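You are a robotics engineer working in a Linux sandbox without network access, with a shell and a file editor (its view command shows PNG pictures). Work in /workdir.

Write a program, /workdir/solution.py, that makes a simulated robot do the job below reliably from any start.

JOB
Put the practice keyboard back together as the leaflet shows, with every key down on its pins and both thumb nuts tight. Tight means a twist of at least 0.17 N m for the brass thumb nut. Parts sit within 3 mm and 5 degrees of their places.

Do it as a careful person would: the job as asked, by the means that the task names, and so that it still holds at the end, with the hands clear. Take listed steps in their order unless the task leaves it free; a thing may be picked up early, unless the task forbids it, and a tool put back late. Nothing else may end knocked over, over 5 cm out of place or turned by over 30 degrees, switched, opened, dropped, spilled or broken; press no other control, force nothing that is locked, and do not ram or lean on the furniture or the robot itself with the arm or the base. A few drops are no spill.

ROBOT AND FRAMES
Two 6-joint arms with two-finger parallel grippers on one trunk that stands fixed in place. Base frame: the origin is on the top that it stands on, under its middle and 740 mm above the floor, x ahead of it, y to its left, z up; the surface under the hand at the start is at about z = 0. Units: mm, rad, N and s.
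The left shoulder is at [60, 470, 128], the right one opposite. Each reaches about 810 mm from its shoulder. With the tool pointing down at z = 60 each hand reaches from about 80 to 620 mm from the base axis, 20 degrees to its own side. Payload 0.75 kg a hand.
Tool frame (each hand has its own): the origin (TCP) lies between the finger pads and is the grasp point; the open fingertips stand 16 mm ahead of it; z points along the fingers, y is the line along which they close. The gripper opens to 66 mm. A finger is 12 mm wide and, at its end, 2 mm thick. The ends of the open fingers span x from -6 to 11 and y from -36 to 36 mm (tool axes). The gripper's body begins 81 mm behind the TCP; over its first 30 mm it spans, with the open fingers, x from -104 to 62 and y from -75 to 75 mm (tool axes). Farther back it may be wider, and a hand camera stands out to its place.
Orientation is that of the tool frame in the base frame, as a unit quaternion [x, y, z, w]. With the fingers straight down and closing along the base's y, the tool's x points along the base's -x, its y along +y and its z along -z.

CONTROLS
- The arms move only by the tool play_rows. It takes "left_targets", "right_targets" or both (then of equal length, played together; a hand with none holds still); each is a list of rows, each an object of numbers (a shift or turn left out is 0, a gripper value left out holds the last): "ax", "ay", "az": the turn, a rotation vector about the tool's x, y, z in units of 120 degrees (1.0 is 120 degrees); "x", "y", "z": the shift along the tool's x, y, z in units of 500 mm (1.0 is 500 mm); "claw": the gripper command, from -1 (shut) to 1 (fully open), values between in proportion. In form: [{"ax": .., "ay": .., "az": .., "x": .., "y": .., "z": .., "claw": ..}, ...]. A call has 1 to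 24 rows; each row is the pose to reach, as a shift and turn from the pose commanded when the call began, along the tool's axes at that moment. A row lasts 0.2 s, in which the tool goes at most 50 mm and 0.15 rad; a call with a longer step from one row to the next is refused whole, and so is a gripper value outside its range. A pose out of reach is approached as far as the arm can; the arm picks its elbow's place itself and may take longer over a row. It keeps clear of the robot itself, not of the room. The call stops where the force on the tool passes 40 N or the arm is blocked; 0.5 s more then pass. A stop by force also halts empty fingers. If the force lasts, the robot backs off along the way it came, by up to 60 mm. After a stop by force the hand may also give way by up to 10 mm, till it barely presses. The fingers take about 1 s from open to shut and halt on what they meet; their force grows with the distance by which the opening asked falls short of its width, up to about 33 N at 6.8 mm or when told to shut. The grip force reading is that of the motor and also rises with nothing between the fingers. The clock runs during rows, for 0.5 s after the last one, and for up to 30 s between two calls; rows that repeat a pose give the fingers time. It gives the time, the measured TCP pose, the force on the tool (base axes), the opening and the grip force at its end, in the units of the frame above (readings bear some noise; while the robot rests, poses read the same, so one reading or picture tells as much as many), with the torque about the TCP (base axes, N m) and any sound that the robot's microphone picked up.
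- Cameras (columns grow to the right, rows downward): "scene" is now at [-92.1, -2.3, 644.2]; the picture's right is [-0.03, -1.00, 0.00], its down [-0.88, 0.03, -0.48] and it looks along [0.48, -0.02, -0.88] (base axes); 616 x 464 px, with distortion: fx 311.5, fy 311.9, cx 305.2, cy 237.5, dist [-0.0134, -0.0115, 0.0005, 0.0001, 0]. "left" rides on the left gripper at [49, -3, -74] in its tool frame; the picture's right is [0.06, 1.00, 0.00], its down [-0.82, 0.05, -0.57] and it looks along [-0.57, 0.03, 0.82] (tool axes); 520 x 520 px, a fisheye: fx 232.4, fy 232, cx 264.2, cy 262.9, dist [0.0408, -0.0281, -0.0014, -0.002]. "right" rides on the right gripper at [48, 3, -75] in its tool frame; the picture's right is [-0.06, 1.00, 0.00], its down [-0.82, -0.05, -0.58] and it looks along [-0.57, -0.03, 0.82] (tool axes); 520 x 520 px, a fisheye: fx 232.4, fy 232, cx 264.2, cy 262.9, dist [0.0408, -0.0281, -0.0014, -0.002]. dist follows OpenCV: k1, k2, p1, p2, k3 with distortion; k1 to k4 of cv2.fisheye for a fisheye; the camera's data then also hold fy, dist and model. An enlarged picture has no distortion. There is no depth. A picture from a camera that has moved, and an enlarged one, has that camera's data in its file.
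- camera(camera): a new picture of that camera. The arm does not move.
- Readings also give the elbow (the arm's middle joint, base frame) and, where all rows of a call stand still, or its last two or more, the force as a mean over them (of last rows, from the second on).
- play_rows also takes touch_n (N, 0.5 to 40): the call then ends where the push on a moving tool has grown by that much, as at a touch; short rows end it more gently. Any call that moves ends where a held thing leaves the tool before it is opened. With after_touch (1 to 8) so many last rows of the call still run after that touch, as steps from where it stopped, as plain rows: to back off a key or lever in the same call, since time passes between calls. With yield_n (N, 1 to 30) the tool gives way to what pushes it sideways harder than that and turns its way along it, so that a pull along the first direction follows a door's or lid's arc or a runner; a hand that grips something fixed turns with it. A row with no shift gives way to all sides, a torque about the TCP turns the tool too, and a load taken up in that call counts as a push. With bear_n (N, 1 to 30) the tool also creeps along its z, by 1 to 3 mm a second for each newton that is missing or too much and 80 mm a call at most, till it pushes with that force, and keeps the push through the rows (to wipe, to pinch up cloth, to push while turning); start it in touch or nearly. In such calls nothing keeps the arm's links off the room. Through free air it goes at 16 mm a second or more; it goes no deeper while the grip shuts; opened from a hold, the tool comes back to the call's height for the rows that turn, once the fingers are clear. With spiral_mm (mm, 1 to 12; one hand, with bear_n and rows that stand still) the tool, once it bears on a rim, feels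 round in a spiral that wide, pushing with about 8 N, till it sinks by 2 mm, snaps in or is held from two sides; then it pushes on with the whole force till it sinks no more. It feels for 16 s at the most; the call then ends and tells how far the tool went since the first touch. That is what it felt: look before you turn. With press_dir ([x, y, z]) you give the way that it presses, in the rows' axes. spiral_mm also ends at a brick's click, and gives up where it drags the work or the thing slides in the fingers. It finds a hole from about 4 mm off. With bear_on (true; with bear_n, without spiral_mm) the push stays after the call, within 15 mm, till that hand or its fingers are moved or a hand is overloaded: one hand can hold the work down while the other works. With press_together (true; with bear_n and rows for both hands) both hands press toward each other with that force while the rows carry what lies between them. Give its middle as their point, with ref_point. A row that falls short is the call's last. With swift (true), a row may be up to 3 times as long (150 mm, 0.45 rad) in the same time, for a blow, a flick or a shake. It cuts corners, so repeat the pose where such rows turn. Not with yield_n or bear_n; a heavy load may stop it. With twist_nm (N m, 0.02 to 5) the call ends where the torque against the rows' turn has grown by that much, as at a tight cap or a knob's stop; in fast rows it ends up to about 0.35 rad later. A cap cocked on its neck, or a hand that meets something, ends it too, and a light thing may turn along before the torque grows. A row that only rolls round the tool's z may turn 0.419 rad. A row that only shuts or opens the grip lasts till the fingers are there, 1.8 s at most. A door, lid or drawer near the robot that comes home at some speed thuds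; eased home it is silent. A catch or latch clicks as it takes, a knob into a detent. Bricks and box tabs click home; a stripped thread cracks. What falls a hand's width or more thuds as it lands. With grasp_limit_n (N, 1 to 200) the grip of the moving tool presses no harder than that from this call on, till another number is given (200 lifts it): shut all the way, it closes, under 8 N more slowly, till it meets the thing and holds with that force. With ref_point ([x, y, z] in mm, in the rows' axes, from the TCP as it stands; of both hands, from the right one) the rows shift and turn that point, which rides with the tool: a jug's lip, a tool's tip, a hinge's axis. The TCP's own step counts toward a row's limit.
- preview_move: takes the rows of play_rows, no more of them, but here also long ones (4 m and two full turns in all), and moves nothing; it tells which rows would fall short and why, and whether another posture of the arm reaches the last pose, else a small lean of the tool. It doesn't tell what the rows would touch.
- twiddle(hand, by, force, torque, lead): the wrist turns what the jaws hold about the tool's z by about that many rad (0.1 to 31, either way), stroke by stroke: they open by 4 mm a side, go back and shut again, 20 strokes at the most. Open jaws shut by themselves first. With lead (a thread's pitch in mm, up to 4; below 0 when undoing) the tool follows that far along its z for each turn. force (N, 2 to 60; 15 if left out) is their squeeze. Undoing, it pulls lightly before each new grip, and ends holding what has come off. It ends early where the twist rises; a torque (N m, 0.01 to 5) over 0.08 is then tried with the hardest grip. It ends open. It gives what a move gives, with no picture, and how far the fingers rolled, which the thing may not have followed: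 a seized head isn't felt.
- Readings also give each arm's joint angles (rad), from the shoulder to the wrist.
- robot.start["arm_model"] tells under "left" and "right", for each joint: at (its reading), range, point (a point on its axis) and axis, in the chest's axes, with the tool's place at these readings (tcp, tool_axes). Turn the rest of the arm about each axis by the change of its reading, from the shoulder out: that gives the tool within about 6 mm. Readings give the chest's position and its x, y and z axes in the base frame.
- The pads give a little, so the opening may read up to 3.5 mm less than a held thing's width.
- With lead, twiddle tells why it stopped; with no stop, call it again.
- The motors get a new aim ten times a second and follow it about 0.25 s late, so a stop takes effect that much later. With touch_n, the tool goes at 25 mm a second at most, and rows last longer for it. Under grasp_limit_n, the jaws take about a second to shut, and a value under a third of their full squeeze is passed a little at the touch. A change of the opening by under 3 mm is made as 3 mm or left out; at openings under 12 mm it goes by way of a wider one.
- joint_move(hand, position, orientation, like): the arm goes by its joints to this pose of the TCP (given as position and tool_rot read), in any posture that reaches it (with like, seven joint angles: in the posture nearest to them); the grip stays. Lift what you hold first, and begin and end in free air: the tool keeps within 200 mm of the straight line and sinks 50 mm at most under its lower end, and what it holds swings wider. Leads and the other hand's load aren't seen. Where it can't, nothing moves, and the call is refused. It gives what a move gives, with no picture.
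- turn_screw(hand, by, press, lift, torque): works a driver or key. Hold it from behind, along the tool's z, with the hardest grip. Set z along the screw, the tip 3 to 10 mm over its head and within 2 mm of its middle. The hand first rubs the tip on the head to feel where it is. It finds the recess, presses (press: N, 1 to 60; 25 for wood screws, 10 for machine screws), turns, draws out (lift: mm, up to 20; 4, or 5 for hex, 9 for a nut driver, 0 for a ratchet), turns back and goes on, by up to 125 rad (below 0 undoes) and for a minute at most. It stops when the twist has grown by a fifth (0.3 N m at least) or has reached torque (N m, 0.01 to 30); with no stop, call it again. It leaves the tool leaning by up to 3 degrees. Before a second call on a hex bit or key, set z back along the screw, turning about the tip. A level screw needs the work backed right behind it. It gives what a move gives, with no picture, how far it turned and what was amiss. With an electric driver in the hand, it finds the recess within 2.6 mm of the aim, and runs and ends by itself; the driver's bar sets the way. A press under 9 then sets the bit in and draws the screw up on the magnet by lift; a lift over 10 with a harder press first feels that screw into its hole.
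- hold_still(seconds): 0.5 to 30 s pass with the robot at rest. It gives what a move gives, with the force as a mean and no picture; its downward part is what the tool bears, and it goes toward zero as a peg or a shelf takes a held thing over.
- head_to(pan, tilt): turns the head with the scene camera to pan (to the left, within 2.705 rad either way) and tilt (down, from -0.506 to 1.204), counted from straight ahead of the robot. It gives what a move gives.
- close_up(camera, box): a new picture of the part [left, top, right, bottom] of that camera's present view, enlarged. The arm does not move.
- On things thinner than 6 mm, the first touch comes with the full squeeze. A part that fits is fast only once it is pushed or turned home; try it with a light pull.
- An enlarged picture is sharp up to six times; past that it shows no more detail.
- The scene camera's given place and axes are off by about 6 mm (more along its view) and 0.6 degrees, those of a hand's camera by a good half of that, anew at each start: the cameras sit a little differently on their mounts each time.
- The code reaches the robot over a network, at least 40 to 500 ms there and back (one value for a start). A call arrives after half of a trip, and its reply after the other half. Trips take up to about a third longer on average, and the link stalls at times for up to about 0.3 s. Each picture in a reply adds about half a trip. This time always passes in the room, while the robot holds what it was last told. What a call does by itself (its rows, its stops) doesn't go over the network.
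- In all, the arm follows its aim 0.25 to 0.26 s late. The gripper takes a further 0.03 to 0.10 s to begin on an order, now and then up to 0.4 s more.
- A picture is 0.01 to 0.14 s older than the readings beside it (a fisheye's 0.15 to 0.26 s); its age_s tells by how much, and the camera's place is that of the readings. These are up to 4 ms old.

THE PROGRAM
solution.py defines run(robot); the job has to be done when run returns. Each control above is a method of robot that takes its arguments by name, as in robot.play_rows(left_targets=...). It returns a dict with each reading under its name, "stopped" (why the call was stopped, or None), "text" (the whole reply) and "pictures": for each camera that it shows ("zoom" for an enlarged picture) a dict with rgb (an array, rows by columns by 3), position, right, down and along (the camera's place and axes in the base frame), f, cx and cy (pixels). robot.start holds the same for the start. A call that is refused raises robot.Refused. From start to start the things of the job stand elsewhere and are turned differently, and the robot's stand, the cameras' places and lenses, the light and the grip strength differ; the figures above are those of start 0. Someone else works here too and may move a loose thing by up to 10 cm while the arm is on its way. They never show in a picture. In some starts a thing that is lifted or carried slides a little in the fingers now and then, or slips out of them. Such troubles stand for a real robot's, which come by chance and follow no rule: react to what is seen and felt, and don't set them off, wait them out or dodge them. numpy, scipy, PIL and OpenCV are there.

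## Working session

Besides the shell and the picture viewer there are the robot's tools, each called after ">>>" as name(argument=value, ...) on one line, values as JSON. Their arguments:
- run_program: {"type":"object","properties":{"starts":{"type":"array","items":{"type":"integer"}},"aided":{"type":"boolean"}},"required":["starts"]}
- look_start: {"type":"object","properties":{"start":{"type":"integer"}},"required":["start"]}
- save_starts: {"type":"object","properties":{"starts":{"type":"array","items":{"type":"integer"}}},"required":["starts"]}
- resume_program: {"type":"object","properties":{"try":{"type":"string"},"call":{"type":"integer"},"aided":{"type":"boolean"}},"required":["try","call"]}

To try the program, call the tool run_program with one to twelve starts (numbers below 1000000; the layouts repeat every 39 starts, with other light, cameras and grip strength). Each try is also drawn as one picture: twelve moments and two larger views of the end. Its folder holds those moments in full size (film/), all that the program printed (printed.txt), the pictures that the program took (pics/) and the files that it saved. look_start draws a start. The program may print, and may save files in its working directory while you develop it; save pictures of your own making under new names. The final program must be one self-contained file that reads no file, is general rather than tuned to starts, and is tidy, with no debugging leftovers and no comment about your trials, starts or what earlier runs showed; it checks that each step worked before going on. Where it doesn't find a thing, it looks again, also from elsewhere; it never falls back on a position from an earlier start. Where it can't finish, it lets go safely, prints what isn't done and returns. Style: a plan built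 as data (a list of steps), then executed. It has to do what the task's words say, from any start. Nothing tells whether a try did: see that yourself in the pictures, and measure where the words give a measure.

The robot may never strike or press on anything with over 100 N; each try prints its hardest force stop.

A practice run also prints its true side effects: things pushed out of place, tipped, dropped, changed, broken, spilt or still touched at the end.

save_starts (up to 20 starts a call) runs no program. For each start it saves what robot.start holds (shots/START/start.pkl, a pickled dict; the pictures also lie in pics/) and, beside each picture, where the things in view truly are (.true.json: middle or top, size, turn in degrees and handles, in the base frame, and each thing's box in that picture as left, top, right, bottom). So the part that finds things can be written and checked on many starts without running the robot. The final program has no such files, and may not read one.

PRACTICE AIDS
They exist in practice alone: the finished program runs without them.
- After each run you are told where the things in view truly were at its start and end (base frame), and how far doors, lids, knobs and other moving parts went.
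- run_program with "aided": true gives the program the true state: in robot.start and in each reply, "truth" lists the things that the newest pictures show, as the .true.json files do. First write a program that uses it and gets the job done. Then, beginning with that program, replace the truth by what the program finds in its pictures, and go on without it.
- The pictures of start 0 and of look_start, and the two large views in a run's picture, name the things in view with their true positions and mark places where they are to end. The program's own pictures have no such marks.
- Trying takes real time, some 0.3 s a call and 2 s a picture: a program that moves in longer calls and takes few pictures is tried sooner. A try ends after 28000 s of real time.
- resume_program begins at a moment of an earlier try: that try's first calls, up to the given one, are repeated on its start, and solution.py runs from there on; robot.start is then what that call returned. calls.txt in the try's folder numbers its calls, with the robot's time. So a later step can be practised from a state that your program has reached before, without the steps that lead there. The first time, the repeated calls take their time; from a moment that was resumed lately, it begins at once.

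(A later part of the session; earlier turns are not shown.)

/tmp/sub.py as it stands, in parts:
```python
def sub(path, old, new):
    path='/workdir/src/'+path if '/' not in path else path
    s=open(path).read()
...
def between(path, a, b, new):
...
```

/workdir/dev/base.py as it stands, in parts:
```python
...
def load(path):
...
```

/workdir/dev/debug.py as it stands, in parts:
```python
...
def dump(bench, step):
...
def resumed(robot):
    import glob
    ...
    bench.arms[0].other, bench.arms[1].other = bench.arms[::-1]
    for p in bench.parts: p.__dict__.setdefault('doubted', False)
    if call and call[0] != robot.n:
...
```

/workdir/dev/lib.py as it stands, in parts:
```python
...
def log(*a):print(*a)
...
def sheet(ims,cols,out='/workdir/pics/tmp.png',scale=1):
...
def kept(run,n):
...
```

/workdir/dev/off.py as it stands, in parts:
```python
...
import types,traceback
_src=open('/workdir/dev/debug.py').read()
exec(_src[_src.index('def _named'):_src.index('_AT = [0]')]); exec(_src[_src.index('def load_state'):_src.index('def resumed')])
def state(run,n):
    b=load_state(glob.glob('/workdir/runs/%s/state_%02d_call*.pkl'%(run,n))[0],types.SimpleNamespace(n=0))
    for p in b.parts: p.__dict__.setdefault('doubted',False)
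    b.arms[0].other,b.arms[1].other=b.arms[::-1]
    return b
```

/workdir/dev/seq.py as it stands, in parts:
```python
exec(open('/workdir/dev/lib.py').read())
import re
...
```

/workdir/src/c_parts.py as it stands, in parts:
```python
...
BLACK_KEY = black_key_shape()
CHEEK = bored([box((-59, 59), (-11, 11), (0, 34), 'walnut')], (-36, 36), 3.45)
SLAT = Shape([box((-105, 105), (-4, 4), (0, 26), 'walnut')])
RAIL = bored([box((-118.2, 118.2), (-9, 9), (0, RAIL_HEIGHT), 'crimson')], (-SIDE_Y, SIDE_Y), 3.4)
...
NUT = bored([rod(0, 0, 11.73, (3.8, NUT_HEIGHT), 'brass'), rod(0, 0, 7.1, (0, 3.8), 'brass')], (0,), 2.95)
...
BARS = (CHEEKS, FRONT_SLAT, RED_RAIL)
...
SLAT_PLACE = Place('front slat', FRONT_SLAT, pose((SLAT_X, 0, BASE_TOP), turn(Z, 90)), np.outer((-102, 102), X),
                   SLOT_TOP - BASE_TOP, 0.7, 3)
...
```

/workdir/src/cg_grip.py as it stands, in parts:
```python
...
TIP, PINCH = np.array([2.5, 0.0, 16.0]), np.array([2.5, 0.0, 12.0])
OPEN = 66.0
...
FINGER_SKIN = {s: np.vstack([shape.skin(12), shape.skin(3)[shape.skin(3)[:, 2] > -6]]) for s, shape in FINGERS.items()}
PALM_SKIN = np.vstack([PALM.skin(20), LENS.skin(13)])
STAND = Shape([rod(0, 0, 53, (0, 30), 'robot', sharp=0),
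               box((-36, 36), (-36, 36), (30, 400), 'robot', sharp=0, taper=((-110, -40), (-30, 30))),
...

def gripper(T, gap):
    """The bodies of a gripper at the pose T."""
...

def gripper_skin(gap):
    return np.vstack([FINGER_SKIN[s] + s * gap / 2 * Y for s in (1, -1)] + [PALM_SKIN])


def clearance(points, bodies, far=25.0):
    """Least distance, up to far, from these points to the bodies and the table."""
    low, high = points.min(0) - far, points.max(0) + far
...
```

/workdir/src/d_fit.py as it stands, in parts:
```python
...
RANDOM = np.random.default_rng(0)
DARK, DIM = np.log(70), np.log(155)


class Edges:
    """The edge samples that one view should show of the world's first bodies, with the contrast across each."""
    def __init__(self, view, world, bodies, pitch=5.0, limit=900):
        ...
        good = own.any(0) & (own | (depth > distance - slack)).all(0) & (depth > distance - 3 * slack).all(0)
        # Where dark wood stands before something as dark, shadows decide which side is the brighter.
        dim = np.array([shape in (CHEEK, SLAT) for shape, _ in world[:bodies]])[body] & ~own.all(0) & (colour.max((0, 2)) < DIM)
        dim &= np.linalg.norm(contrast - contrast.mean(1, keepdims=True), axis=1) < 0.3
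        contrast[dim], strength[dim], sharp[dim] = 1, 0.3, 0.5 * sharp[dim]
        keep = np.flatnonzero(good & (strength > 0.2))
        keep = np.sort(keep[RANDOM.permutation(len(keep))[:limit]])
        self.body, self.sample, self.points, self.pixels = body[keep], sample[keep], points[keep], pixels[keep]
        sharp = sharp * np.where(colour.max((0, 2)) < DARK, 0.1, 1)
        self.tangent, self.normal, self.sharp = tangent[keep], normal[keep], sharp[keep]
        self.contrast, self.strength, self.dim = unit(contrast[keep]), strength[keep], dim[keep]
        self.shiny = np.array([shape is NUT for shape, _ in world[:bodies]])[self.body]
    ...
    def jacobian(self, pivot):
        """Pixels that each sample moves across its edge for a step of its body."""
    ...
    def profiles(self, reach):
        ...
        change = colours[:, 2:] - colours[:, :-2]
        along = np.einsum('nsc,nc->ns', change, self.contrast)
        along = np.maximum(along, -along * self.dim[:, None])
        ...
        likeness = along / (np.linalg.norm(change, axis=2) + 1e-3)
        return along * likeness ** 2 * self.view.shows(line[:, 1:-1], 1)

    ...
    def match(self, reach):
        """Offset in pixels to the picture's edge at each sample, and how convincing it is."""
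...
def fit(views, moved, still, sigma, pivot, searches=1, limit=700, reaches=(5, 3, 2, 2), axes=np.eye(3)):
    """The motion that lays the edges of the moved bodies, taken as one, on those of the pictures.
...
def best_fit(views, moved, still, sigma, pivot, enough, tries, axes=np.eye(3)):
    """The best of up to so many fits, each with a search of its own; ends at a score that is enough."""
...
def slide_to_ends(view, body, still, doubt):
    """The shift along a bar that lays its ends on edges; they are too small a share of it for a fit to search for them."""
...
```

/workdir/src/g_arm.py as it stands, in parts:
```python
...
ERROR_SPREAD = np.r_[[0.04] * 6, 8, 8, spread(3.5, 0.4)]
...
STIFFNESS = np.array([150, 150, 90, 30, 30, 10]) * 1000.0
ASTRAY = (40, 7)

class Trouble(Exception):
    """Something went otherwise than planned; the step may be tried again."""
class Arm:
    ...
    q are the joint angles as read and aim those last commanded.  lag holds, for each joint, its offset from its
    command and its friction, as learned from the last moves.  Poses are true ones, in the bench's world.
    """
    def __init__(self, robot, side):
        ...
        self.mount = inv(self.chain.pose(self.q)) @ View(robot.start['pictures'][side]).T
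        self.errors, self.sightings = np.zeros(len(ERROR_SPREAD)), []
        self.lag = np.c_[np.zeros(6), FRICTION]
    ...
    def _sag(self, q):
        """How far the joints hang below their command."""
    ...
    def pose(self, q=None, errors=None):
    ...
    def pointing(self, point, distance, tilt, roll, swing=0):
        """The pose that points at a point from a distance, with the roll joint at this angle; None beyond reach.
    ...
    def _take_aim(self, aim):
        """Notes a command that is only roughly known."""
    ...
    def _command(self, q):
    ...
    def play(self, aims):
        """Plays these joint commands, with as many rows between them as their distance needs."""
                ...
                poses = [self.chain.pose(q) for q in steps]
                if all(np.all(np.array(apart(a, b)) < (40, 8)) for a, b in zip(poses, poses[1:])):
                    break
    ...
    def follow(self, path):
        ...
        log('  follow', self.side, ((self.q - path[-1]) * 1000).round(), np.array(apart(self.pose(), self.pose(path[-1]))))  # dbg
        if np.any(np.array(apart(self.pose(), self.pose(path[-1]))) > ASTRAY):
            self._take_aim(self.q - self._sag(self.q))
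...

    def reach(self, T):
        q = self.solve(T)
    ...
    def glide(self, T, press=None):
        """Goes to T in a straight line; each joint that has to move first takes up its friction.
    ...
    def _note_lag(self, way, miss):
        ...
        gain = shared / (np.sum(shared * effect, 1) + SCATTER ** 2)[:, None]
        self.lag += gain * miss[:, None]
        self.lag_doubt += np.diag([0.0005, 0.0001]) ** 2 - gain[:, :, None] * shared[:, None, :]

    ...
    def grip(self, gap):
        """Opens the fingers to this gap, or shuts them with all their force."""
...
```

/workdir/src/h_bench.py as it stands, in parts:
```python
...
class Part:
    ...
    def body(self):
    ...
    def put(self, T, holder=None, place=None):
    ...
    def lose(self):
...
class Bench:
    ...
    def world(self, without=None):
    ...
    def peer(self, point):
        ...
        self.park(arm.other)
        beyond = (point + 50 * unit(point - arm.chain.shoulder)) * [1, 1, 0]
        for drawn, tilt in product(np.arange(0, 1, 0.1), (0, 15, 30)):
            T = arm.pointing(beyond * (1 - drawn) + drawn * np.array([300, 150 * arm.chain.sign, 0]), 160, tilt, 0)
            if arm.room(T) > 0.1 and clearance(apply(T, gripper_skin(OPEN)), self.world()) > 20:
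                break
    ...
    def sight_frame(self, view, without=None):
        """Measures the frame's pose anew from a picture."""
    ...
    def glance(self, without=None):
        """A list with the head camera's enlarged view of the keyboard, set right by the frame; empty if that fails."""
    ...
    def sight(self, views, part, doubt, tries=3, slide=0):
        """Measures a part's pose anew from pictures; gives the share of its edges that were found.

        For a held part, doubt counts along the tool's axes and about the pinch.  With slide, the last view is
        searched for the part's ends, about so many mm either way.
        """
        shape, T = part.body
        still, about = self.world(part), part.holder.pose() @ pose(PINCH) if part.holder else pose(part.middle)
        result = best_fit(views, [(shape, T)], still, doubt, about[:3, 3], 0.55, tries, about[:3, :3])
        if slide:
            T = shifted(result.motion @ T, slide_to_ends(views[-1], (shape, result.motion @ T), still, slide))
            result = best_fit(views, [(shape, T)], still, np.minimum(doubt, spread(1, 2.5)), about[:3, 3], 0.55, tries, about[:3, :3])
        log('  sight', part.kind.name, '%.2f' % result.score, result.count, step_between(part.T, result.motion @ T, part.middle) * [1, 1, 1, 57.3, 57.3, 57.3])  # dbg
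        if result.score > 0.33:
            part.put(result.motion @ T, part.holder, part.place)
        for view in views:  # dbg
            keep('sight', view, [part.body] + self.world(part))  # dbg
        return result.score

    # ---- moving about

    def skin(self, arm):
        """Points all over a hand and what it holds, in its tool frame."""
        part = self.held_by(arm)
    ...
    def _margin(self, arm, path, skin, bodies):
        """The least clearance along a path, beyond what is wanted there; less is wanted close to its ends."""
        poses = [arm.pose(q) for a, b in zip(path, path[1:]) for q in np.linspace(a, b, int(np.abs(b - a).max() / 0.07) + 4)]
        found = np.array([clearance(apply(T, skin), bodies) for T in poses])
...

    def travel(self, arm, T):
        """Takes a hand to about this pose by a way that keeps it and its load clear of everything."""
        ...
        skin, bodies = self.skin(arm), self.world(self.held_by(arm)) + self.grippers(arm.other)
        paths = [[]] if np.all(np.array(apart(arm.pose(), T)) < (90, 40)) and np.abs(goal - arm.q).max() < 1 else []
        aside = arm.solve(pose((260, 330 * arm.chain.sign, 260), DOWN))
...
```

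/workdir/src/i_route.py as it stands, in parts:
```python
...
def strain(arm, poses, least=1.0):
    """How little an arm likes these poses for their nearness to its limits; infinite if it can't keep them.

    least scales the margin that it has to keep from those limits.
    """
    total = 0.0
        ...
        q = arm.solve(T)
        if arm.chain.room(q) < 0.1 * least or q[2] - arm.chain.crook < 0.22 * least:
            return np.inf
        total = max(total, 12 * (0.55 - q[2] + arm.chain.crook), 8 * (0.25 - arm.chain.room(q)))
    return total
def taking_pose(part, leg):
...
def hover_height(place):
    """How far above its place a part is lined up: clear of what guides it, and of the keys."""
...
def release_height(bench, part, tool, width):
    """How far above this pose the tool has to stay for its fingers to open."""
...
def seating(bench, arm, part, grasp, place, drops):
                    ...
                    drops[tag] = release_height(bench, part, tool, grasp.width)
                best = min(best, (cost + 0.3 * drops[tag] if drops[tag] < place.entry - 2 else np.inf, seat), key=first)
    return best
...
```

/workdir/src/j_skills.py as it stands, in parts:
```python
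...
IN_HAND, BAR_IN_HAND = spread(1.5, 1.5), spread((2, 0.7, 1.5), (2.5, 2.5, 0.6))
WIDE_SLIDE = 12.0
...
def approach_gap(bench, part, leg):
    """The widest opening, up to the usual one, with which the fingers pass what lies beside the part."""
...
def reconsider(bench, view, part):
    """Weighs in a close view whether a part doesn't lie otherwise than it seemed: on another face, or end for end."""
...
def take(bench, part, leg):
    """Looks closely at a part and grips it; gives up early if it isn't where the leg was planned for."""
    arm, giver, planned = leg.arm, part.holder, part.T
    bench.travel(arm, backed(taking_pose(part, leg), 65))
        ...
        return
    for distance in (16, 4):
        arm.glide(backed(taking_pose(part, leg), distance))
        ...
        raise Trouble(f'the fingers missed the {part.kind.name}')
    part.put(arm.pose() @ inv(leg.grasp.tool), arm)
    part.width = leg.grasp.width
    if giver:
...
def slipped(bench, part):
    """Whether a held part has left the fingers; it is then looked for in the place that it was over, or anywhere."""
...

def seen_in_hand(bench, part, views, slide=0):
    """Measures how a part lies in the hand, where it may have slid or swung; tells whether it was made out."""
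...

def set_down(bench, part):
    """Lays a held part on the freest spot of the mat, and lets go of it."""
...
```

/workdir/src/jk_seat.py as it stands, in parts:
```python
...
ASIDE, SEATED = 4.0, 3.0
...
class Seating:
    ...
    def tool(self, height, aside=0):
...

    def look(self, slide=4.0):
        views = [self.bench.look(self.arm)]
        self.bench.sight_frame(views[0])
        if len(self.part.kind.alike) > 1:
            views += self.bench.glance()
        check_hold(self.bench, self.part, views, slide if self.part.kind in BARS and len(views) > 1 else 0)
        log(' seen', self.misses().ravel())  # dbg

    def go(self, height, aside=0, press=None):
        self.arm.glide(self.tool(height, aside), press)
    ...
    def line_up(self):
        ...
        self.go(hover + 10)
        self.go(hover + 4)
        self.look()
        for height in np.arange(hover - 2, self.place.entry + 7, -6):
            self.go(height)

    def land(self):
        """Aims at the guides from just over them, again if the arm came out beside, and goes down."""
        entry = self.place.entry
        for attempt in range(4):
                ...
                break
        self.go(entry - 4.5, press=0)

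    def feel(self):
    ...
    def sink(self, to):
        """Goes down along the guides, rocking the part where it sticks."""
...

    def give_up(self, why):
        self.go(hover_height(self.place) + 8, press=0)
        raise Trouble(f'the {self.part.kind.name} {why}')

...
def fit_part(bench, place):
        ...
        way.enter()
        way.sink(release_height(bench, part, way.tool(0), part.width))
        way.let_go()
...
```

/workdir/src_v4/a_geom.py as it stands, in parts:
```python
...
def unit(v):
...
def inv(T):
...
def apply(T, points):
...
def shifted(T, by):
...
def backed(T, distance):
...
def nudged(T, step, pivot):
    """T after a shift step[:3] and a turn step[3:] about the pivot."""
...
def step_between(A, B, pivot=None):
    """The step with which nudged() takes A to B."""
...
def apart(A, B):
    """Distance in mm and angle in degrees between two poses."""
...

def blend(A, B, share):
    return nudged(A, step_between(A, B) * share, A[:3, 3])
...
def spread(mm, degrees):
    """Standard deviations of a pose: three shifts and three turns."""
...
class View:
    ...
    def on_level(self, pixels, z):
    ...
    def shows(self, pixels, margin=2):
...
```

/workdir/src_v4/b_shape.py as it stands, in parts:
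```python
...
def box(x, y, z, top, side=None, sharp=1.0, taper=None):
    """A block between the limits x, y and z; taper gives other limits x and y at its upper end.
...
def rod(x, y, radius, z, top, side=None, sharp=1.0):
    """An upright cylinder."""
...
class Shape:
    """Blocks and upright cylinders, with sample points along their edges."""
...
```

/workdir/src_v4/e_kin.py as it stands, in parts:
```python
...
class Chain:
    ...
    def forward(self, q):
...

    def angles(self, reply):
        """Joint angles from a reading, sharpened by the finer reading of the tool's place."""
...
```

View /workdir/pics/tmp.png

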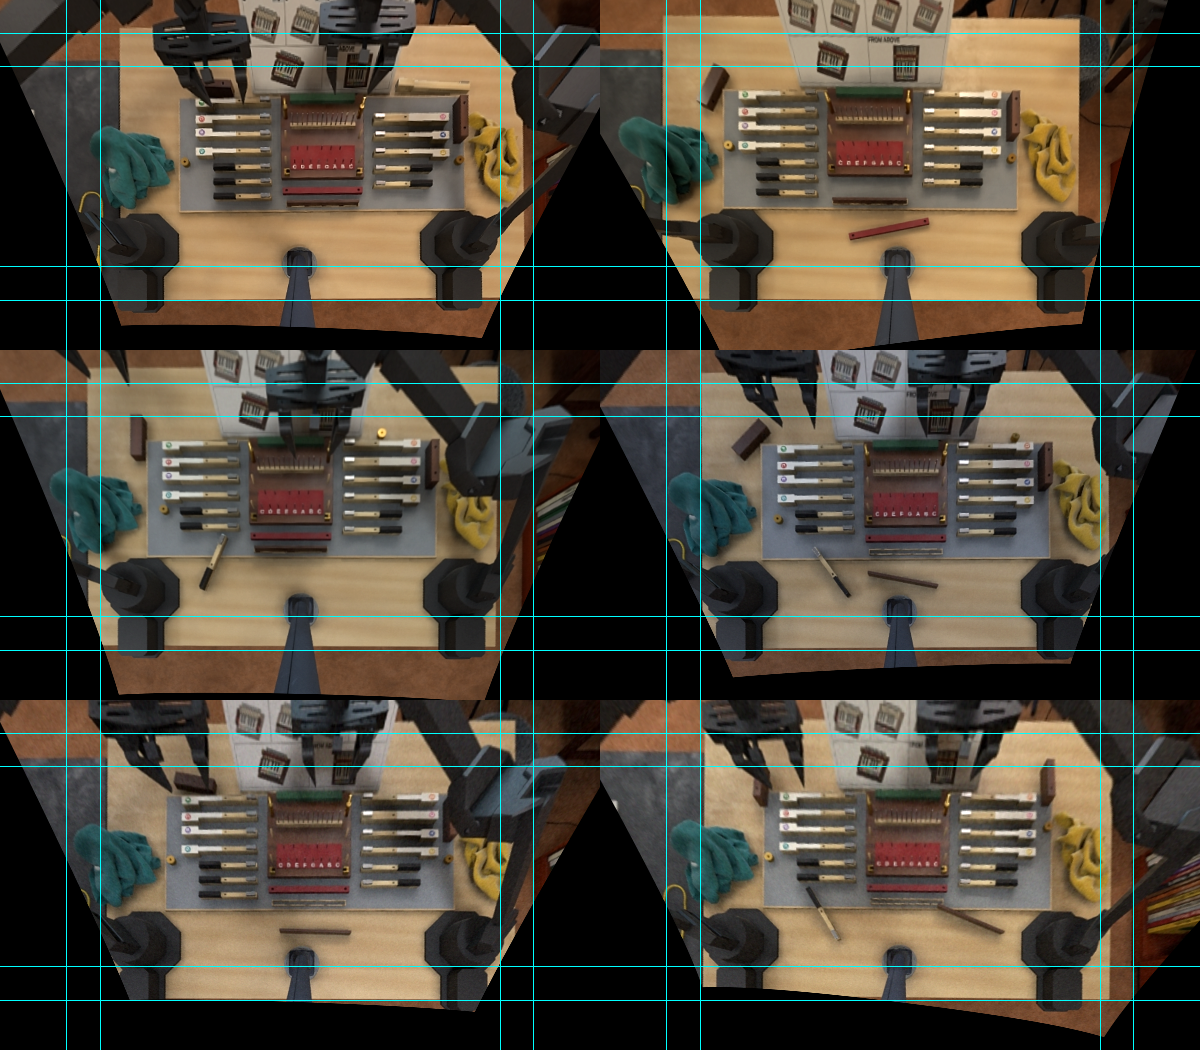

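```bash
cd /workdir && cp -r src src_v5 && cat /tmp/sub.py && cat > /tmp/e1.py <<'P'
exec(open('/tmp/sub.py').read())
# edges against the room, hue of dim edges
sub('d_fit.py',"""DARK, DIM = np.log(70), np.log(155)
""","""DARK, DIM = np.log(70), np.log(155)
TABLE = ((-80, -540), (720, 540))
""")
between('d_fit.py',"        # Where dark wood stands","        keep = np.flatnonzero(good",'''        # Where dark wood stands before something as dark, shadows decide which side is the brighter.
        hue = contrast - contrast.mean(1, keepdims=True)
        dim = np.array([shape in (CHEEK, SLAT) for shape, _ in world[:bodies]])[body] & ~own.all(0) & (colour.max((0, 2)) < DIM)
        dim &= np.linalg.norm(hue, axis=1) < 0.3
        # What lies beyond the table may have any colour.
        ground = view.on_level(pixels, 0)[:, :2]
        room = (met < 0).any(0) & np.any((ground < TABLE[0]) | (ground > TABLE[1]), 1)
        sharp = sharp * np.where(room, 0.2, np.where(dim, 0.5, 1)) * np.where(colour.max((0, 2)) < DARK, 0.1, 1)
        hue[room], strength[dim | room] = 0, 0.3
''')
sub('d_fit.py',"""        sharp = sharp * np.where(colour.max((0, 2)) < DARK, 0.1, 1)
        self.tangent""","""        self.tangent""")
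sub('d_fit.py',"self.contrast, self.strength, self.dim = unit(contrast[keep]), strength[keep], dim[keep]","self.contrast, self.hue, self.strength, self.dim = unit(contrast[keep]), hue[keep], strength[keep], (dim | room)[keep]")
between('d_fit.py',"        along = np.einsum('nsc,nc->ns', change, self.contrast)","        return along * likeness",'''        size, colourful = np.linalg.norm(change, axis=2) + 1e-3, np.linalg.norm(self.hue, axis=1, keepdims=True)
        along, tint = (np.einsum('nsc,nc->ns', change, way) for way in (self.contrast, self.hue / np.maximum(colourful, 0.2)))
        along[self.dim] = np.hypot(change.sum(2) / np.sqrt(3), np.maximum(tint, 0))[self.dim]
        along[self.shiny] = (size * np.where(colourful > 0.45, np.clip(0.65 + tint / size, 0, 1), 0.85))[self.shiny]
''')
sub('d_fit.py',"return along * likeness ** 2 * self.view.shows(line[:, 1:-1], 1)","return np.maximum(along, 0) ** 3 / size ** 2 * self.view.shows(line[:, 1:-1], 1)")
P
python /tmp/e1.py && sed -n 1,85p src/d_fit.py
cat > /tmp/r1.py <<'P'
import sys,glob,re,pickle
SRC=sys.argv[1]
exec(open('/workdir/dev/lib.py').read().replace('/workdir/src/','/workdir/%s/'%SRC))
out={}
for f in sorted(glob.glob('runs/033_*/k*_sight.pkl')):
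    run,n=f.split('/')[1],int(f.split('/k')[1][:3])
    if run.endswith('166') or (run.endswith('186') and n>200): continue
    v,W=kept(run,n)
    sh,T=W[0]
    if sh not in (CHEEK,SLAT,RAIL) and n%6: continue
    mid=apply(T,sh.middle);res=[]
    for step in (np.zeros(6),np.r_[7*T[:3,0],0,0,0],np.r_[0,0,0,0.25*T[:3,1]]):
        if step.any() and n%2: continue
        r=fit([v],[(sh,nudged(T,step,mid))],W[1:],spread(1,1),mid,searches=0)
        res.append((r.score,apart(r.motion@nudged(T,step,mid),T)))
    out[run[9:],n]=({CHEEK:'cheek',SLAT:'slat',RAIL:'rail',NUT:'nut',BLACK_KEY:'black'}.get(sh,'white'),v.model=='fisheye',res)
pickle.dump(out,open('/tmp/r1_%s.pkl'%SRC,'wb'))
P
(python /tmp/r1.py src_v5 & python /tmp/r1.py src; wait)
cat > /tmp/r2.py <<'P'
import pickle,numpy as np
np.set_printoptions(precision=2,suppress=True,linewidth=200)
A,B=(pickle.load(open('/tmp/r1_%s.pkl'%s,'rb')) for s in('src_v5','src'))
for kind in('cheek','slat','rail','white','black','nut'):
    for hand in(True,False):
        ks=[k for k in A if A[k][:2]==(kind,hand)]
        if not ks: continue
        for D in(A,B):
            wrong=[r[0] for k in ks for r in D[k][2][1:] if r[1][0]>3 or r[1][1]>6]
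            print(kind,hand,len(ks),np.percentile([D[k][2][0][0] for k in ks],(2,10,25,50)),'moved',np.percentile([D[k][2][0][1][0] for k in ks],(50,90,98)),'wrong',np.percentile(wrong or [0],(50,90,98)))
for k in(('159',199),('159',205),('159',207),('159',238),('175',174),('176',175),('176',177)):print(k,A[k][2][0][0],B[k][2][0][0])
P
python /tmp/r2.py
```

```text
def sub(path, old, new):
    path='/workdir/src/'+path if '/' not in path else path
    s=open(path).read()
    assert s.count(old)==1, (s.count(old), path, old)
    open(path,'w').write(s.replace(old,new))
def between(path, a, b, new):
    path='/workdir/src/'+path
    s=open(path).read();i=s.index(a);j=s.index(b,i) if b else len(s)
    open(path,'w').write(s[:i]+new+s[j:])
# ------------------------------------------------------------ edge fitting

RANDOM = np.random.default_rng(0)
DARK, DIM = np.log(70), np.log(155)
TABLE = ((-80, -540), (720, 540))


class Edges:
    """The edge samples that one view should show of the world's first bodies, with the contrast across each."""

    def __init__(self, view, world, bodies, pitch=5.0, limit=900):
        self.view = view
        eye = view.T[:3, 3]
        found = []
        for index, (shape, T) in enumerate(world[:bodies]):
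            points, facing = shape.edge_points(apply(inv(T), eye))
            pixels = view.project(apply(T, points))
            keep = np.flatnonzero(facing & view.shows(pixels, 4))
            cell = (pixels[keep] // pitch).astype(np.int64)
            tag = ((shape.owner[keep] * 16 + shape.edge[keep]) * 512 + cell[:, 0]) * 512 + cell[:, 1]
            keep = keep[np.unique(tag, return_index=True)[1]]
            found.append((np.full(len(keep), index), keep, shape.owner[keep], apply(T, points[keep]),
                          shape.along[keep] @ T[:3, :3].T, shape.sharp[shape.owner[keep]]))
        body, sample, owner, points, along, sharp = (np.concatenate(column) for column in zip(*found))
        keep = np.sort(RANDOM.permutation(len(body))[:3 * limit])
        body, sample, owner, points, along, sharp = (c[keep] for c in (body, sample, owner, points, along, sharp))
        pixels = view.project(points)
        tangent = unit(view.project(points + 0.2 * along) - pixels)
        normal = tangent[:, ::-1] * [-1, 1]
        sides = view.rays(np.concatenate([pixels - 1.2 * normal, pixels + 1.2 * normal]))
        depth, met, solid, colour = (a.reshape(2, len(body), *a.shape[1:]) for a in trace(world, eye, sides))
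        distance = np.linalg.norm(points - eye, axis=1)
        slack = 1.0 + 5 * distance / view.f[0]
        own = (met == body) & (solid == owner)
        contrast = colour[1] - colour[0]
        strength = np.linalg.norm(contrast, axis=1)
        good = own.any(0) & (own | (depth > distance - slack)).all(0) & (depth > distance - 3 * slack).all(0)
        # Where dark wood stands before something as dark, shadows decide which side is the brighter.
        hue = contrast - contrast.mean(1, keepdims=True)
        dim = np.array([shape in (CHEEK, SLAT) for shape, _ in world[:bodies]])[body] & ~own.all(0) & (colour.max((0, 2)) < DIM)
        dim &= np.linalg.norm(hue, axis=1) < 0.3
        # What lies beyond the table may have any colour.
        ground = view.on_level(pixels, 0)[:, :2]
        room = (met < 0).any(0) & np.any((ground < TABLE[0]) | (ground > TABLE[1]), 1)
        sharp = sharp * np.where(room, 0.2, np.where(dim, 0.5, 1)) * np.where(colour.max((0, 2)) < DARK, 0.1, 1)
        hue[room], strength[dim | room] = 0, 0.3
        keep = np.flatnonzero(good & (strength > 0.2))
        keep = np.sort(keep[RANDOM.permutation(len(keep))[:limit]])
        self.body, self.sample, self.points, self.pixels = body[keep], sample[keep], points[keep], pixels[keep]
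        self.tangent, self.normal, self.sharp = tangent[keep], normal[keep], sharp[keep]
        self.contrast, self.hue, self.strength, self.dim = unit(contrast[keep]), hue[keep], strength[keep], (dim | room)[keep]
        self.shiny = np.array([shape is NUT for shape, _ in world[:bodies]])[self.body]
        self.scale = distance[keep] / view.f[0]
        self.slope = np.stack([np.sum((view.project(self.points + 0.1 * axis) - self.pixels) * self.normal, 1) * 10
                               for axis in np.eye(3)], 1)

    def __len__(self):
        return len(self.body)

    def jacobian(self, pivot):
        """Pixels that each sample moves across its edge for a step of its body."""
        return np.hstack([self.slope, np.cross(self.points - pivot, self.slope)])

    def profiles(self, reach):
        """Contrast of the expected kind at each whole pixel across each edge, out to reach.

        Polished brass mirrors what is round it: only its hue is to be counted on, not its brightness.
        """
        if not len(self):
            return np.zeros((0, 2 * reach + 1))
        offsets = np.arange(-reach - 1, reach + 2)
        line = self.pixels[:, None] + offsets[None, :, None] * self.normal[:, None]
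        colours = sum(self.view.colours(line + t * self.tangent[:, None]) for t in (-1.3, 0, 1.3)) / 3
        change = colours[:, 2:] - colours[:, :-2]
        size, colourful = np.linalg.norm(change, axis=2) + 1e-3, np.linalg.norm(self.hue, axis=1, keepdims=True)
        along, tint = (np.einsum('nsc,nc->ns', change, way) for way in (self.contrast, self.hue / np.maximum(colourful, 0.2)))
        along[self.dim] = np.hypot(change.sum(2) / np.sqrt(3), np.maximum(tint, 0))[self.dim]
        along[self.shiny] = (size * np.where(colourful > 0.45, np.clip(0.65 + tint / size, 0, 1), 0.85))[self.shiny]
        return np.maximum(along, 0) ** 3 / size ** 2 * self.view.shows(line[:, 1:-1], 1)

    def support(self, profiles):
        """Profiles as a share, from 0 to 1, of a convincing edge."""
        return (1 - np.exp(-(profiles / (0.05 + 0.1 * self.strength[:, None])) ** 1.5)) * np.where(self.shiny, 0.8, 1)[:, None]

    def match(self, reach):
cheek True 168 [0.34 0.42 0.69 0.8 ] moved [0.11 0.31 0.53] wrong [0.37 0.6  0.64]
cheek True 168 [0.35 0.45 0.73 0.84] moved [0.14 0.35 0.58] wrong [0.38 0.63 0.65]
cheek False 96 [0.   0.33 0.53 0.75] moved [0.19 0.38 0.57] wrong [0.31 0.46 0.55]
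cheek False 96 [0.   0.32 0.53 0.74] moved [0.19 0.38 0.57] wrong [0.31 0.47 0.55]
slat True 142 [0.17 0.26 0.35 0.52] moved [0.14 0.37 0.66] wrong [0.29 0.57 0.79]
slat True 142 [0.16 0.25 0.35 0.64] moved [0.16 0.37 0.65] wrong [0.29 0.61 0.81]
slat False 81 [0.33 0.42 0.61 0.76] moved [0.09 0.25 0.41] wrong [0.32 0.69 0.81]
slat False 81 [0.33 0.43 0.6  0.77] moved [0.1  0.25 0.42] wrong [0.32 0.68 0.81]
rail True 51 [0.46 0.59 0.65 0.78] moved [0.52 1.09 1.39] wrong [0.32 0.89 0.92]
rail True 51 [0.46 0.59 0.65 0.78] moved [0.52 1.09 1.39] wrong [0.32 0.89 0.92]
rail False 41 [0.7  0.73 0.75 0.77] moved [0.1  0.31 0.46] wrong [0.16 0.31 0.49]
rail False 41 [0.7  0.73 0.75 0.77] moved [0.1  0.31 0.46] wrong [0.16 0.31 0.49]
white True 80 [0.7  0.81 0.84 0.88] moved [0.06 0.19 0.3 ] wrong [0.35 0.53 0.6 ]
white True 80 [0.7  0.81 0.84 0.88] moved [0.06 0.19 0.3 ] wrong [0.35 0.53 0.6 ]
white False 11 [0.03 0.17 0.55 0.86] moved [0.13 0.27 0.35] wrong [0.22 0.35 0.39]
white False 11 [0.03 0.17 0.55 0.86] moved [0.13 0.27 0.35] wrong [0.22 0.35 0.39]
black True 46 [0.34 0.54 0.74 0.79] moved [0.09 0.22 0.32] wrong [0.21 0.37 0.58]
black True 46 [0.34 0.54 0.74 0.79] moved [0.09 0.22 0.32] wrong [0.21 0.37 0.58]
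black False 10 [0.08 0.38 0.47 0.52] moved [0.09 0.17 0.21] wrong [0.4  0.74 0.78]
black False 10 [0.08 0.38 0.47 0.52] moved [0.09 0.17 0.21] wrong [0.4  0.74 0.78]
nut True 25 [0.52 0.57 0.6  0.64] moved [0.2  0.32 0.38] wrong [0.26 0.46 0.51]
nut True 25 [0.52 0.57 0.6  0.65] moved [0.2  0.32 0.37] wrong [0.26 0.46 0.51]
nut False 35 [0.   0.52 0.59 0.65] moved [0.14 0.38 0.45] wrong [0.28 0.44 0.56]
nut False 35 [0.   0.52 0.59 0.65] moved [0.14 0.38 0.45] wrong [0.28 0.44 0.56]
('159', 199) 0.28732907765012056 0.32033036961985084
('159', 205) 0.49630721866664435 0.8960959293851584
('159', 207) 0.4407513386522493 0.7535448004020155
('159', 238) 0.24568759140022883 0.24848276775059977
('175', 174) 0.33777035225770236 0.3576724416028147
('176', 175) 0.3761247304257806 0.5020111688100408
('176', 177) 0.3904489328377735 0.6146899215480648
```

```bash
cd /workdir && diff -rq src src_v5; cat > /tmp/r3.py <<'P'
exec(open('/workdir/dev/lib.py').read())
ims=[]
for r,n in (('159',199),('159',238),('175',174)):
    v,W=kept('033_start'+r,n)
    e=Edges(v,W+v.grippers,1);off,bel=e.match(2);mid=apply(W[0][1],W[0][0].middle)
    J=e.jacobian(mid);noise=np.hypot(0.45,0.12/e.scale);found=bel*np.exp(-0.5*(off/(2*noise))**2)
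    told,offered=(J.T@(J*(s*e.sharp/noise**2/6)[:,None])+np.diag(spread(2,4)**-2) for s in(found,1))
    from scipy.linalg import eigh
    w,V=eigh(told,offered);print(r,n,'share %.2f'%(np.sum(found*e.sharp)/e.sharp.sum()),w[:2],V[:,0]*[1,1,1,57,57,57])
    im=np.clip(cv2.resize(v.rgb,None,fx=2,fy=2,interpolation=cv2.INTER_CUBIC)*1.5,0,255).astype(np.uint8)
    for p,f,s in zip(e.pixels,found,e.sharp): cv2.circle(im,tuple(int(x) for x in p*2+.5),2 if s>0.3 else 1,(int(255*(1-f)),int(255*f),0),-1)
    ims.append(im[:760,330:730])
sheet(ims,3)
P
python /tmp/r3.py
```

```text
Files src/d_fit.py and src_v5/d_fit.py differ
159 199 share 0.46 [0.02 0.28] [ 0.25  0.06  0.02 -0.03  0.04 -0.04]
159 238 share 0.72 [0.11 0.63] [ 0.21  0.12 -0.09  0.01 -0.25 -0.27]
175 174 share 0.72 [0.1  0.46] [ 0.01 -0.01  0.07 -0.15  0.02  0.01]
```

View /workdir/pics/tmp.png

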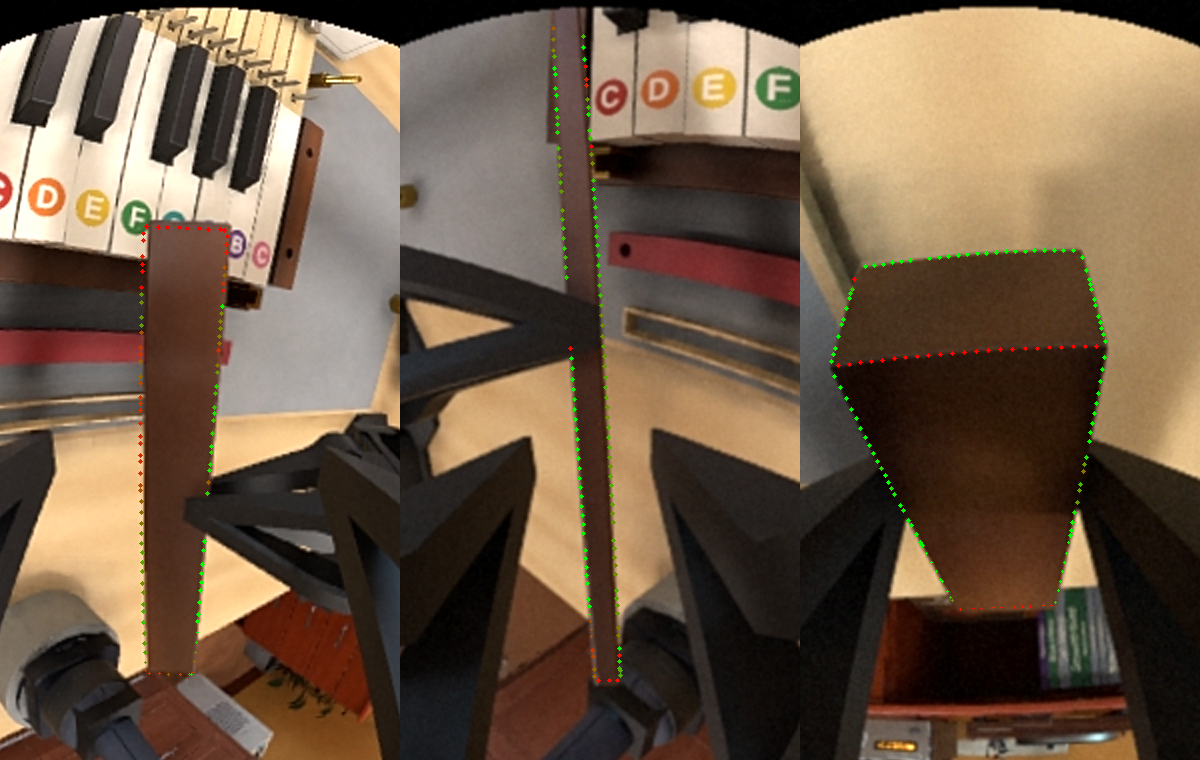

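```bash
cd /workdir && cat > /tmp/e2.py <<'P'
exec(open('/tmp/sub.py').read())
# --- self-collision
between('cg_grip.py',"STAND = Shape(","def gripper(T, gap):",'''

def stand_shape(spare):
    """The robot's trunk and its shoulders, these grown by spare mm."""
    return Shape([rod(0, 0, 53, (0, 30), 'robot', sharp=0),
                  box((-36, 36), (-36, 36), (30, 400), 'robot', sharp=0, taper=((-110, -40), (-30, 30)))]
                 + [rod(60, y, radius + spare, (0, top + spare), 'robot', sharp=0)
                    for y in (470, -470) for radius, top in ((108, 25), (72, 170))])


STAND, KEEP_OUT = stand_shape(0), stand_shape(20)


''')
sub('cg_grip.py',"def gripper_skin(gap):\n    return np.vstack([FINGER_SKIN[s] + s * gap / 2 * Y for s in (1, -1)] + [PALM_SKIN])\n",
"def gripper_skin(gap):\n    return np.vstack([FINGER_SKIN[s] + s * gap / 2 * Y for s in (1, -1)] + [PALM_SKIN])\n\n\nOPEN_SKIN, FOREARM_RADIUS = gripper_skin(OPEN), 30.0\n")
sub('e_kin.py',"    def angles(self, reply):",'''    def leeway(self, q):
        """How far in mm the hand and the forearm are from where the robot keeps them off its own body."""
        T, points, _ = self.forward(q)
        forearm = KEEP_OUT.distance(np.linspace(points[2], points[3], 10), 2 * FOREARM_RADIUS)
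        return min(KEEP_OUT.distance(apply(T, OPEN_SKIN)).min(), forearm.min() - FOREARM_RADIUS)

    def angles(self, reply):''')
sub('i_route.py','''    """How little an arm likes these poses for their nearness to its limits; infinite if it can't keep them.

    least scales the margin that it has to keep from those limits.
    """''','''    """How little an arm likes these poses for their nearness to its limits or to its mishaps; infinite if it can't keep them.

    least scales the margin that it has to keep from those limits.
    """''')
sub('i_route.py',"q[2] - arm.chain.crook < 0.22 * least:\n            return np.inf\n        total = max(total, 12 * (0.55 - q[2] + arm.chain.crook), 8 * (0.25 - arm.chain.room(q)))",
"q[2] - arm.chain.crook < 0.22 * least or arm.chain.leeway(q) < 3 * least:\n            return np.inf\n        mishaps = sum(np.all(np.array(apart(T, before)) < (15, 12)) for before in arm.mishaps)\n        total = max(total, 12 * (0.55 - q[2] + arm.chain.crook), 8 * (0.25 - arm.chain.room(q)), 4 * mishaps)")
sub('g_arm.py',"self.errors, self.sightings = np.zeros(len(ERROR_SPREAD)), []","self.errors, self.sightings, self.mishaps = np.zeros(len(ERROR_SPREAD)), [], []")
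sub('g_arm.py',"""command and its friction, as learned from the last moves.  Poses are true ones, in the bench's world.""","""command and its friction, as learned from the last moves.  Poses are true ones, in the bench's world; mishaps
    are those from which it went for a part and didn't get it.""")
between('h_bench.py',"        poses = [arm.pose(q) for a, b in zip(path, path[1:])","    def travel(",'''        steps = [q for a, b in zip(path, path[1:]) for q in np.linspace(a, b, int(np.abs(b - a).max() / 0.07) + 4)]
        poses = [arm.pose(q) for q in steps]
        found = np.array([min(clearance(apply(T, skin), bodies), arm.chain.leeway(q) + 15) for q, T in zip(steps, poses)])
        ends = [found[end] - 2 + 0.15 * np.array([np.sum(apart(T, poses[end])) for T in poses]) for end in (0, -1)]
        return np.min(found - np.minimum(np.minimum(*ends), 18))

''')
sub('h_bench.py',"clearance(apply(T, gripper_skin(OPEN)), self.world()) > 20","clearance(apply(T, OPEN_SKIN), self.world()) > 20")
# --- follow
sub('g_arm.py',"ASTRAY = (40, 7)","# How far in mm and degrees a rough move may end from its goal before its command is doubted, and before it has failed.\nASTRAY, FAILED = (17, 2.6), (35, 6)")
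between('g_arm.py',"        if np.any(np.array(apart(self.pose(), self.pose(path[-1]))) > ASTRAY):","    def reach(",'''        if beyond(self.pose(), self.pose(path[-1]), ASTRAY):
            self._take_aim(self.q - self._sag(self.q))
            self.play([self._command(path[-1])] * 2)
            log('  ASTRAY', self.side, ((self.q - path[-1]) * 1000).round())  # dbg
        if beyond(self.pose(), self.pose(path[-1]), FAILED):
            self._take_aim(self.q - self._sag(self.q))
            raise Trouble(f"the {self.side} arm didn't get where it was sent")

''')
sub('a_geom.py',"def blend(A, B, share):",'''def beyond(A, B, limits):
    """Whether two poses are farther apart than so many mm or so many degrees."""
    return bool(np.any(np.array(apart(A, B)) > limits))


def blend(A, B, share):''')
sub('i_route.py',"np.all(np.array(apart(T, before)) < (15, 12))","not beyond(T, before, (15, 12))")
sub('g_arm.py',"if all(np.all(np.array(apart(a, b)) < (40, 8)) for a, b in zip(poses, poses[1:])):","if not any(beyond(a, b, (40, 8)) for a, b in zip(poses, poses[1:])):")
sub('h_bench.py',"paths = [[]] if np.all(np.array(apart(arm.pose(), T)) < (90, 40)) and np.abs(goal - arm.q).max() < 1 else []","paths = [] if beyond(arm.pose(), T, (90, 40)) or np.abs(goal - arm.q).max() > 1 else [[]]")
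sub('h_bench.py',"        beyond = (point + 50","        past = (point + 50")
sub('h_bench.py',"arm.pointing(beyond * (1 - drawn)","arm.pointing(past * (1 - drawn)")
sub('g_arm.py',"        self.lag += gain * miss[:, None]\n","        self.lag = np.clip(self.lag + gain * miss[:, None], -0.025, 0.025)\n")
# --- sight
between('h_bench.py',"        For a held part, doubt counts along","        for view in views:  # dbg",'''        For a held part, doubt counts along the tool's axes and about the pinch.  With slide, the last view is
        searched for a bar's ends as well, about so many mm either way.
        """
        shape, start = part.body
        still, about = self.world(part), part.holder.pose() @ pose(PINCH) if part.holder else pose(part.middle)

        def fitted(T, sigma):
            result = best_fit(views, [(shape, T)], still, sigma, about[:3, 3], 0.55, tries, about[:3, :3])
            return result.score, result.motion @ T

        score, T = fitted(start, doubt)
        if slide and part.kind in BARS:
            slid = fitted(shifted(T, slide_to_ends(views[-1], (shape, T), still, slide)), np.minimum(doubt, spread(1, 2.5)))
            log('  slide %.2f %.2f' % (score, slid[0]), apart(T, slid[1]))  # dbg
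            if slid[0] > score - 0.03:
                score, T = slid
        log('  sight', part.kind.name, '%.2f' % score, step_between(start, T, part.middle) * [1, 1, 1, 57.3, 57.3, 57.3])  # dbg
        if score > 0.3:
            part.put(T, part.holder, part.place)
''')
sub('h_bench.py',"        return result.score\n\n    # ---- moving about","        return score\n\n    # ---- moving about")
# --- take
between('j_skills.py',"    arm, giver, planned = leg.arm, part.holder, part.T","    for distance in (16, 4):",'''    arm, giver, planned, approach = leg.arm, part.holder, part.T, backed(taking_pose(part, leg), 65)
    arm.mishaps.append(approach)
    bench.travel(arm, approach)
    arm.grip(leg.grasp.width + 35)
    view = bench.look(arm)
    if bench.sight([view], part, spread(4, 2) if giver else spread((4, 4, 1.5), (1, 1, 2)), 4, slide=4) < (0.33 if giver else 0.4):
        if giver:
            raise Trouble(f'the {part.kind.name} is not seen in the other hand')
        return part.lose()
    if not giver:
        if part.doubted:
            reconsider(bench, view, part)
        if beyond(planned, part.T, (12, 8)):
            arm.mishaps.pop()
            return
    arm.grip(approach_gap(bench, part, leg))
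    for distance in (35, 24):
        arm.glide(backed(taking_pose(part, leg), distance))
    seen = bench.sight([bench.look(arm)], part, spread(1.5, 1)) > 0.35 or giver
    if not seen or beyond(arm.pose(), backed(taking_pose(part, leg), 24), (12, 8)):
        arm.glide(backed(arm.pose(), 45))
        return
''')
sub('j_skills.py',"    part.put(arm.pose() @ inv(leg.grasp.tool), arm)\n","    arm.mishaps.pop()\n    part.put(arm.pose() @ inv(leg.grasp.tool), arm)\n")
between('j_skills.py',"def seen_in_hand(","def set_down(",'''def seen_in_hand(bench, part, views, slide=0, roll=True):
    """Measures how a part lies in the hand, where it may have slid or swung; tells whether it was made out.

    Without roll, it is taken to lie between the pads as flat as it did.
    """
    before, bar, free = part.at, part.kind in BARS, np.r_[1, 1, 1, 1 if roll else 0.02, 1, 1]
    best = bench.sight(views, part, (BAR_IN_HAND if bar else IN_HAND) * free, slide=slide), part.at
    if best[0] > (0.5 if bar else 0.4):
        return True
    for swing, shift in product((0, 12, -12, 25, -25, 45, -45), (0,) if slide else (0, 9, -9)):
        part.at = nudged(before, np.r_[shift * X, np.radians(swing) * Y], PINCH)
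        score = bench.sight(views, part, spread((4, 1.5, 4), (2, 6, 2)) * free, 2, slide and WIDE_SLIDE)
        best = max(best, (score - 0.08 - 0.002 * abs(swing) - 0.004 * abs(shift), part.at), key=first)
        if best[0] > 0.47:
            break
    part.at = best[1] if best[0] > 0.3 else before
    return best[0] > 0.3


def check_hold(bench, part, views, **options):
    if slipped(bench, part):
        raise Trouble(f'the {part.kind.name} slipped out of the hand')
    if not seen_in_hand(bench, part, views, **options):
        raise Trouble(f'the {part.kind.name} is not made out in the hand')


''')
# --- seating
between('jk_seat.py',"    def look(self, slide=4.0):","        log(' seen'",'''    def look(self, slide=4.0):
        """Measures the frame and the part anew.  The slat's lower edge shows only while it is above the keys."""
        views = [self.bench.look(self.arm)]
        self.bench.sight_frame(views[0])
        if len(self.part.kind.alike) > 1:
            views += self.bench.glance()
        check_hold(self.bench, self.part, views, slide=slide if self.part.kind in BARS and len(views) > 1 else 0,
                   roll=self.place is not SLAT_PLACE or self.height > hover_height(self.place) - 1)
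''')
sub('jk_seat.py','''        self.go(hover + 4)
        self.look()
        for height in np.arange(hover - 2, self.place.entry + 7, -6):
''','''        self.go(hover + 4)
        self.look()
        for _ in range(3):
            if self.aside > 2.5:
                self.go(hover + 4)
        for height in np.arange(hover - 2, self.place.entry + 7, -6):
            self.check_aim()
''')
sub('jk_seat.py',"                break\n        self.go(entry - 4.5, press=0)","                break\n        self.check_aim()\n        self.go(entry - 4.5, press=0)")
sub('jk_seat.py',"    def give_up(self, why):",'''    def check_aim(self):
        if self.aside > ASIDE:
            self.give_up("doesn't come over its guides")

    def give_up(self, why):''')
sub('jk_seat.py',"        self.go(hover_height(self.place) + 8, press=0)\n        raise","        self.arm.glide(shifted(self.arm.pose(), (hover_height(self.place) + 8 - self.height) * Z), press=0)\n        raise")
sub('i_route.py',"drops[tag] < place.entry - 2 else","drops[tag] < place.entry + (1 if part.holder is arm else -2) else")
sub('jk_seat.py',"way.sink(release_height(bench, part, way.tool(0), part.width))","way.sink(min(release_height(bench, part, way.tool(0), part.width), place.entry - 3.5))")
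sub('/workdir/dev/debug.py',"    for p in bench.parts: p.__dict__.setdefault('doubted', False)","    for a in bench.arms: a.__dict__.setdefault('mishaps', [])")
sub('/workdir/dev/off.py',"    for p in b.parts: p.__dict__.setdefault('doubted',False)","    for a in b.arms: a.__dict__.setdefault('mishaps',[])")
P
python /tmp/e2.py && ./build.sh && grep -n "beyond" src/*.py | cut -c1-150; W=170 ./tr 033_start186 4640 4720 "  frame " | cut -c1-170 | tail -32
```

```text
2413 solution.py
src/a_geom.py:84:def beyond(A, B, limits):
src/d_fit.py:42:        # What lies beyond the table may have any colour.
src/e_kin.py:49:        """Joint angles for a tool pose with the elbow up and the wrist bent down, or None beyond reach."""
src/g_arm.py:52:        """The readings at which the tool has this pose, or None beyond reach."""
src/g_arm.py:60:        """The pose that points at a point from a distance, with the roll joint at this angle; None beyond reach.
src/g_arm.py:108:                if not any(beyond(a, b, (40, 8)) for a, b in zip(poses, poses[1:])):
src/g_arm.py:127:        if beyond(self.pose(), self.pose(path[-1]), ASTRAY):
src/g_arm.py:131:        if beyond(self.pose(), self.pose(path[-1]), FAILED):
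src/h_bench.py:205:        """The least clearance along a path, beyond what is wanted there; less is wanted close to its ends."""
src/h_bench.py:216:        paths = [] if beyond(arm.pose(), T, (90, 40)) or np.abs(goal - arm.q).max() > 1 else [[]]
src/i_route.py:51:        mishaps = sum(not beyond(T, before, (15, 12)) for before in arm.mishaps)
src/j_skills.py:117:        if beyond(planned, part.T, (12, 8)):
src/j_skills.py:124:    if not seen or beyond(arm.pose(), backed(taking_pose(part, leg), 24), (12, 8)):

4642 pull 2.900 0.26 20.8
4645 pull 2.920 0.24 20.8
4648 pull 2.940 0.28 20.8
4651 pull 2.960 0.28 20.8
4659 grip left 34.0 34.0 0.0 None
4674 register failed 0.16 [k465]
4682 sight thumb nut 0.67 47 [-0.05 0.14 -0.09 -0. -0.02 0. ] [k466] [k467]
4682 NUT 0.41 [-32.94 -1.14 4.2 -0.99 -0.48 -3.27] [442.14 10.31 -0.2 ]
4691 glide left None [-19.16 -20.07 6.5 -1.04 0.76 -2.13] [43. -7. -9. 22. 13. 5.] F [-14.2, 2.0, 4.2]
4698 glide left None [-18.69 -20.58 6.12 -1.1 0.43 -2.38] [45. -8. -6. 19. 6. 2.] F [-3.4, -6.3, 11.2]
4704 glide left None [-17.3 -21.61 5.69 -1.33 -0.13 -2.83] [46. -9. -2. 16. -6. -5.] F [-1.6, -8.8, 12.7]
4704 TROUBLE tightening the left thumb nut Trouble("the hand doesn't get to the left thumb nut") 
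4712 glide left None [ 2.96 2.67 -0.51 0.35 -0.34 0.23] [-4. 1. -1. -9. -1. -1.] F [-1.5, 1.9, -3.0]
4715 grip right 8.0 7.6 0.1 None
4719 glide right None [ 1.34 -0.12 1.6 0.57 -0.54 0.14] [ -3. -6. 6. 0. -14. -5.] F [2.3, 3.9, -1.0]
4719 travel left [280. 470. 280.] via 2 margin 7.0 q [-0.02 -0.49 1.87 0.01 1.8 0.03]
```

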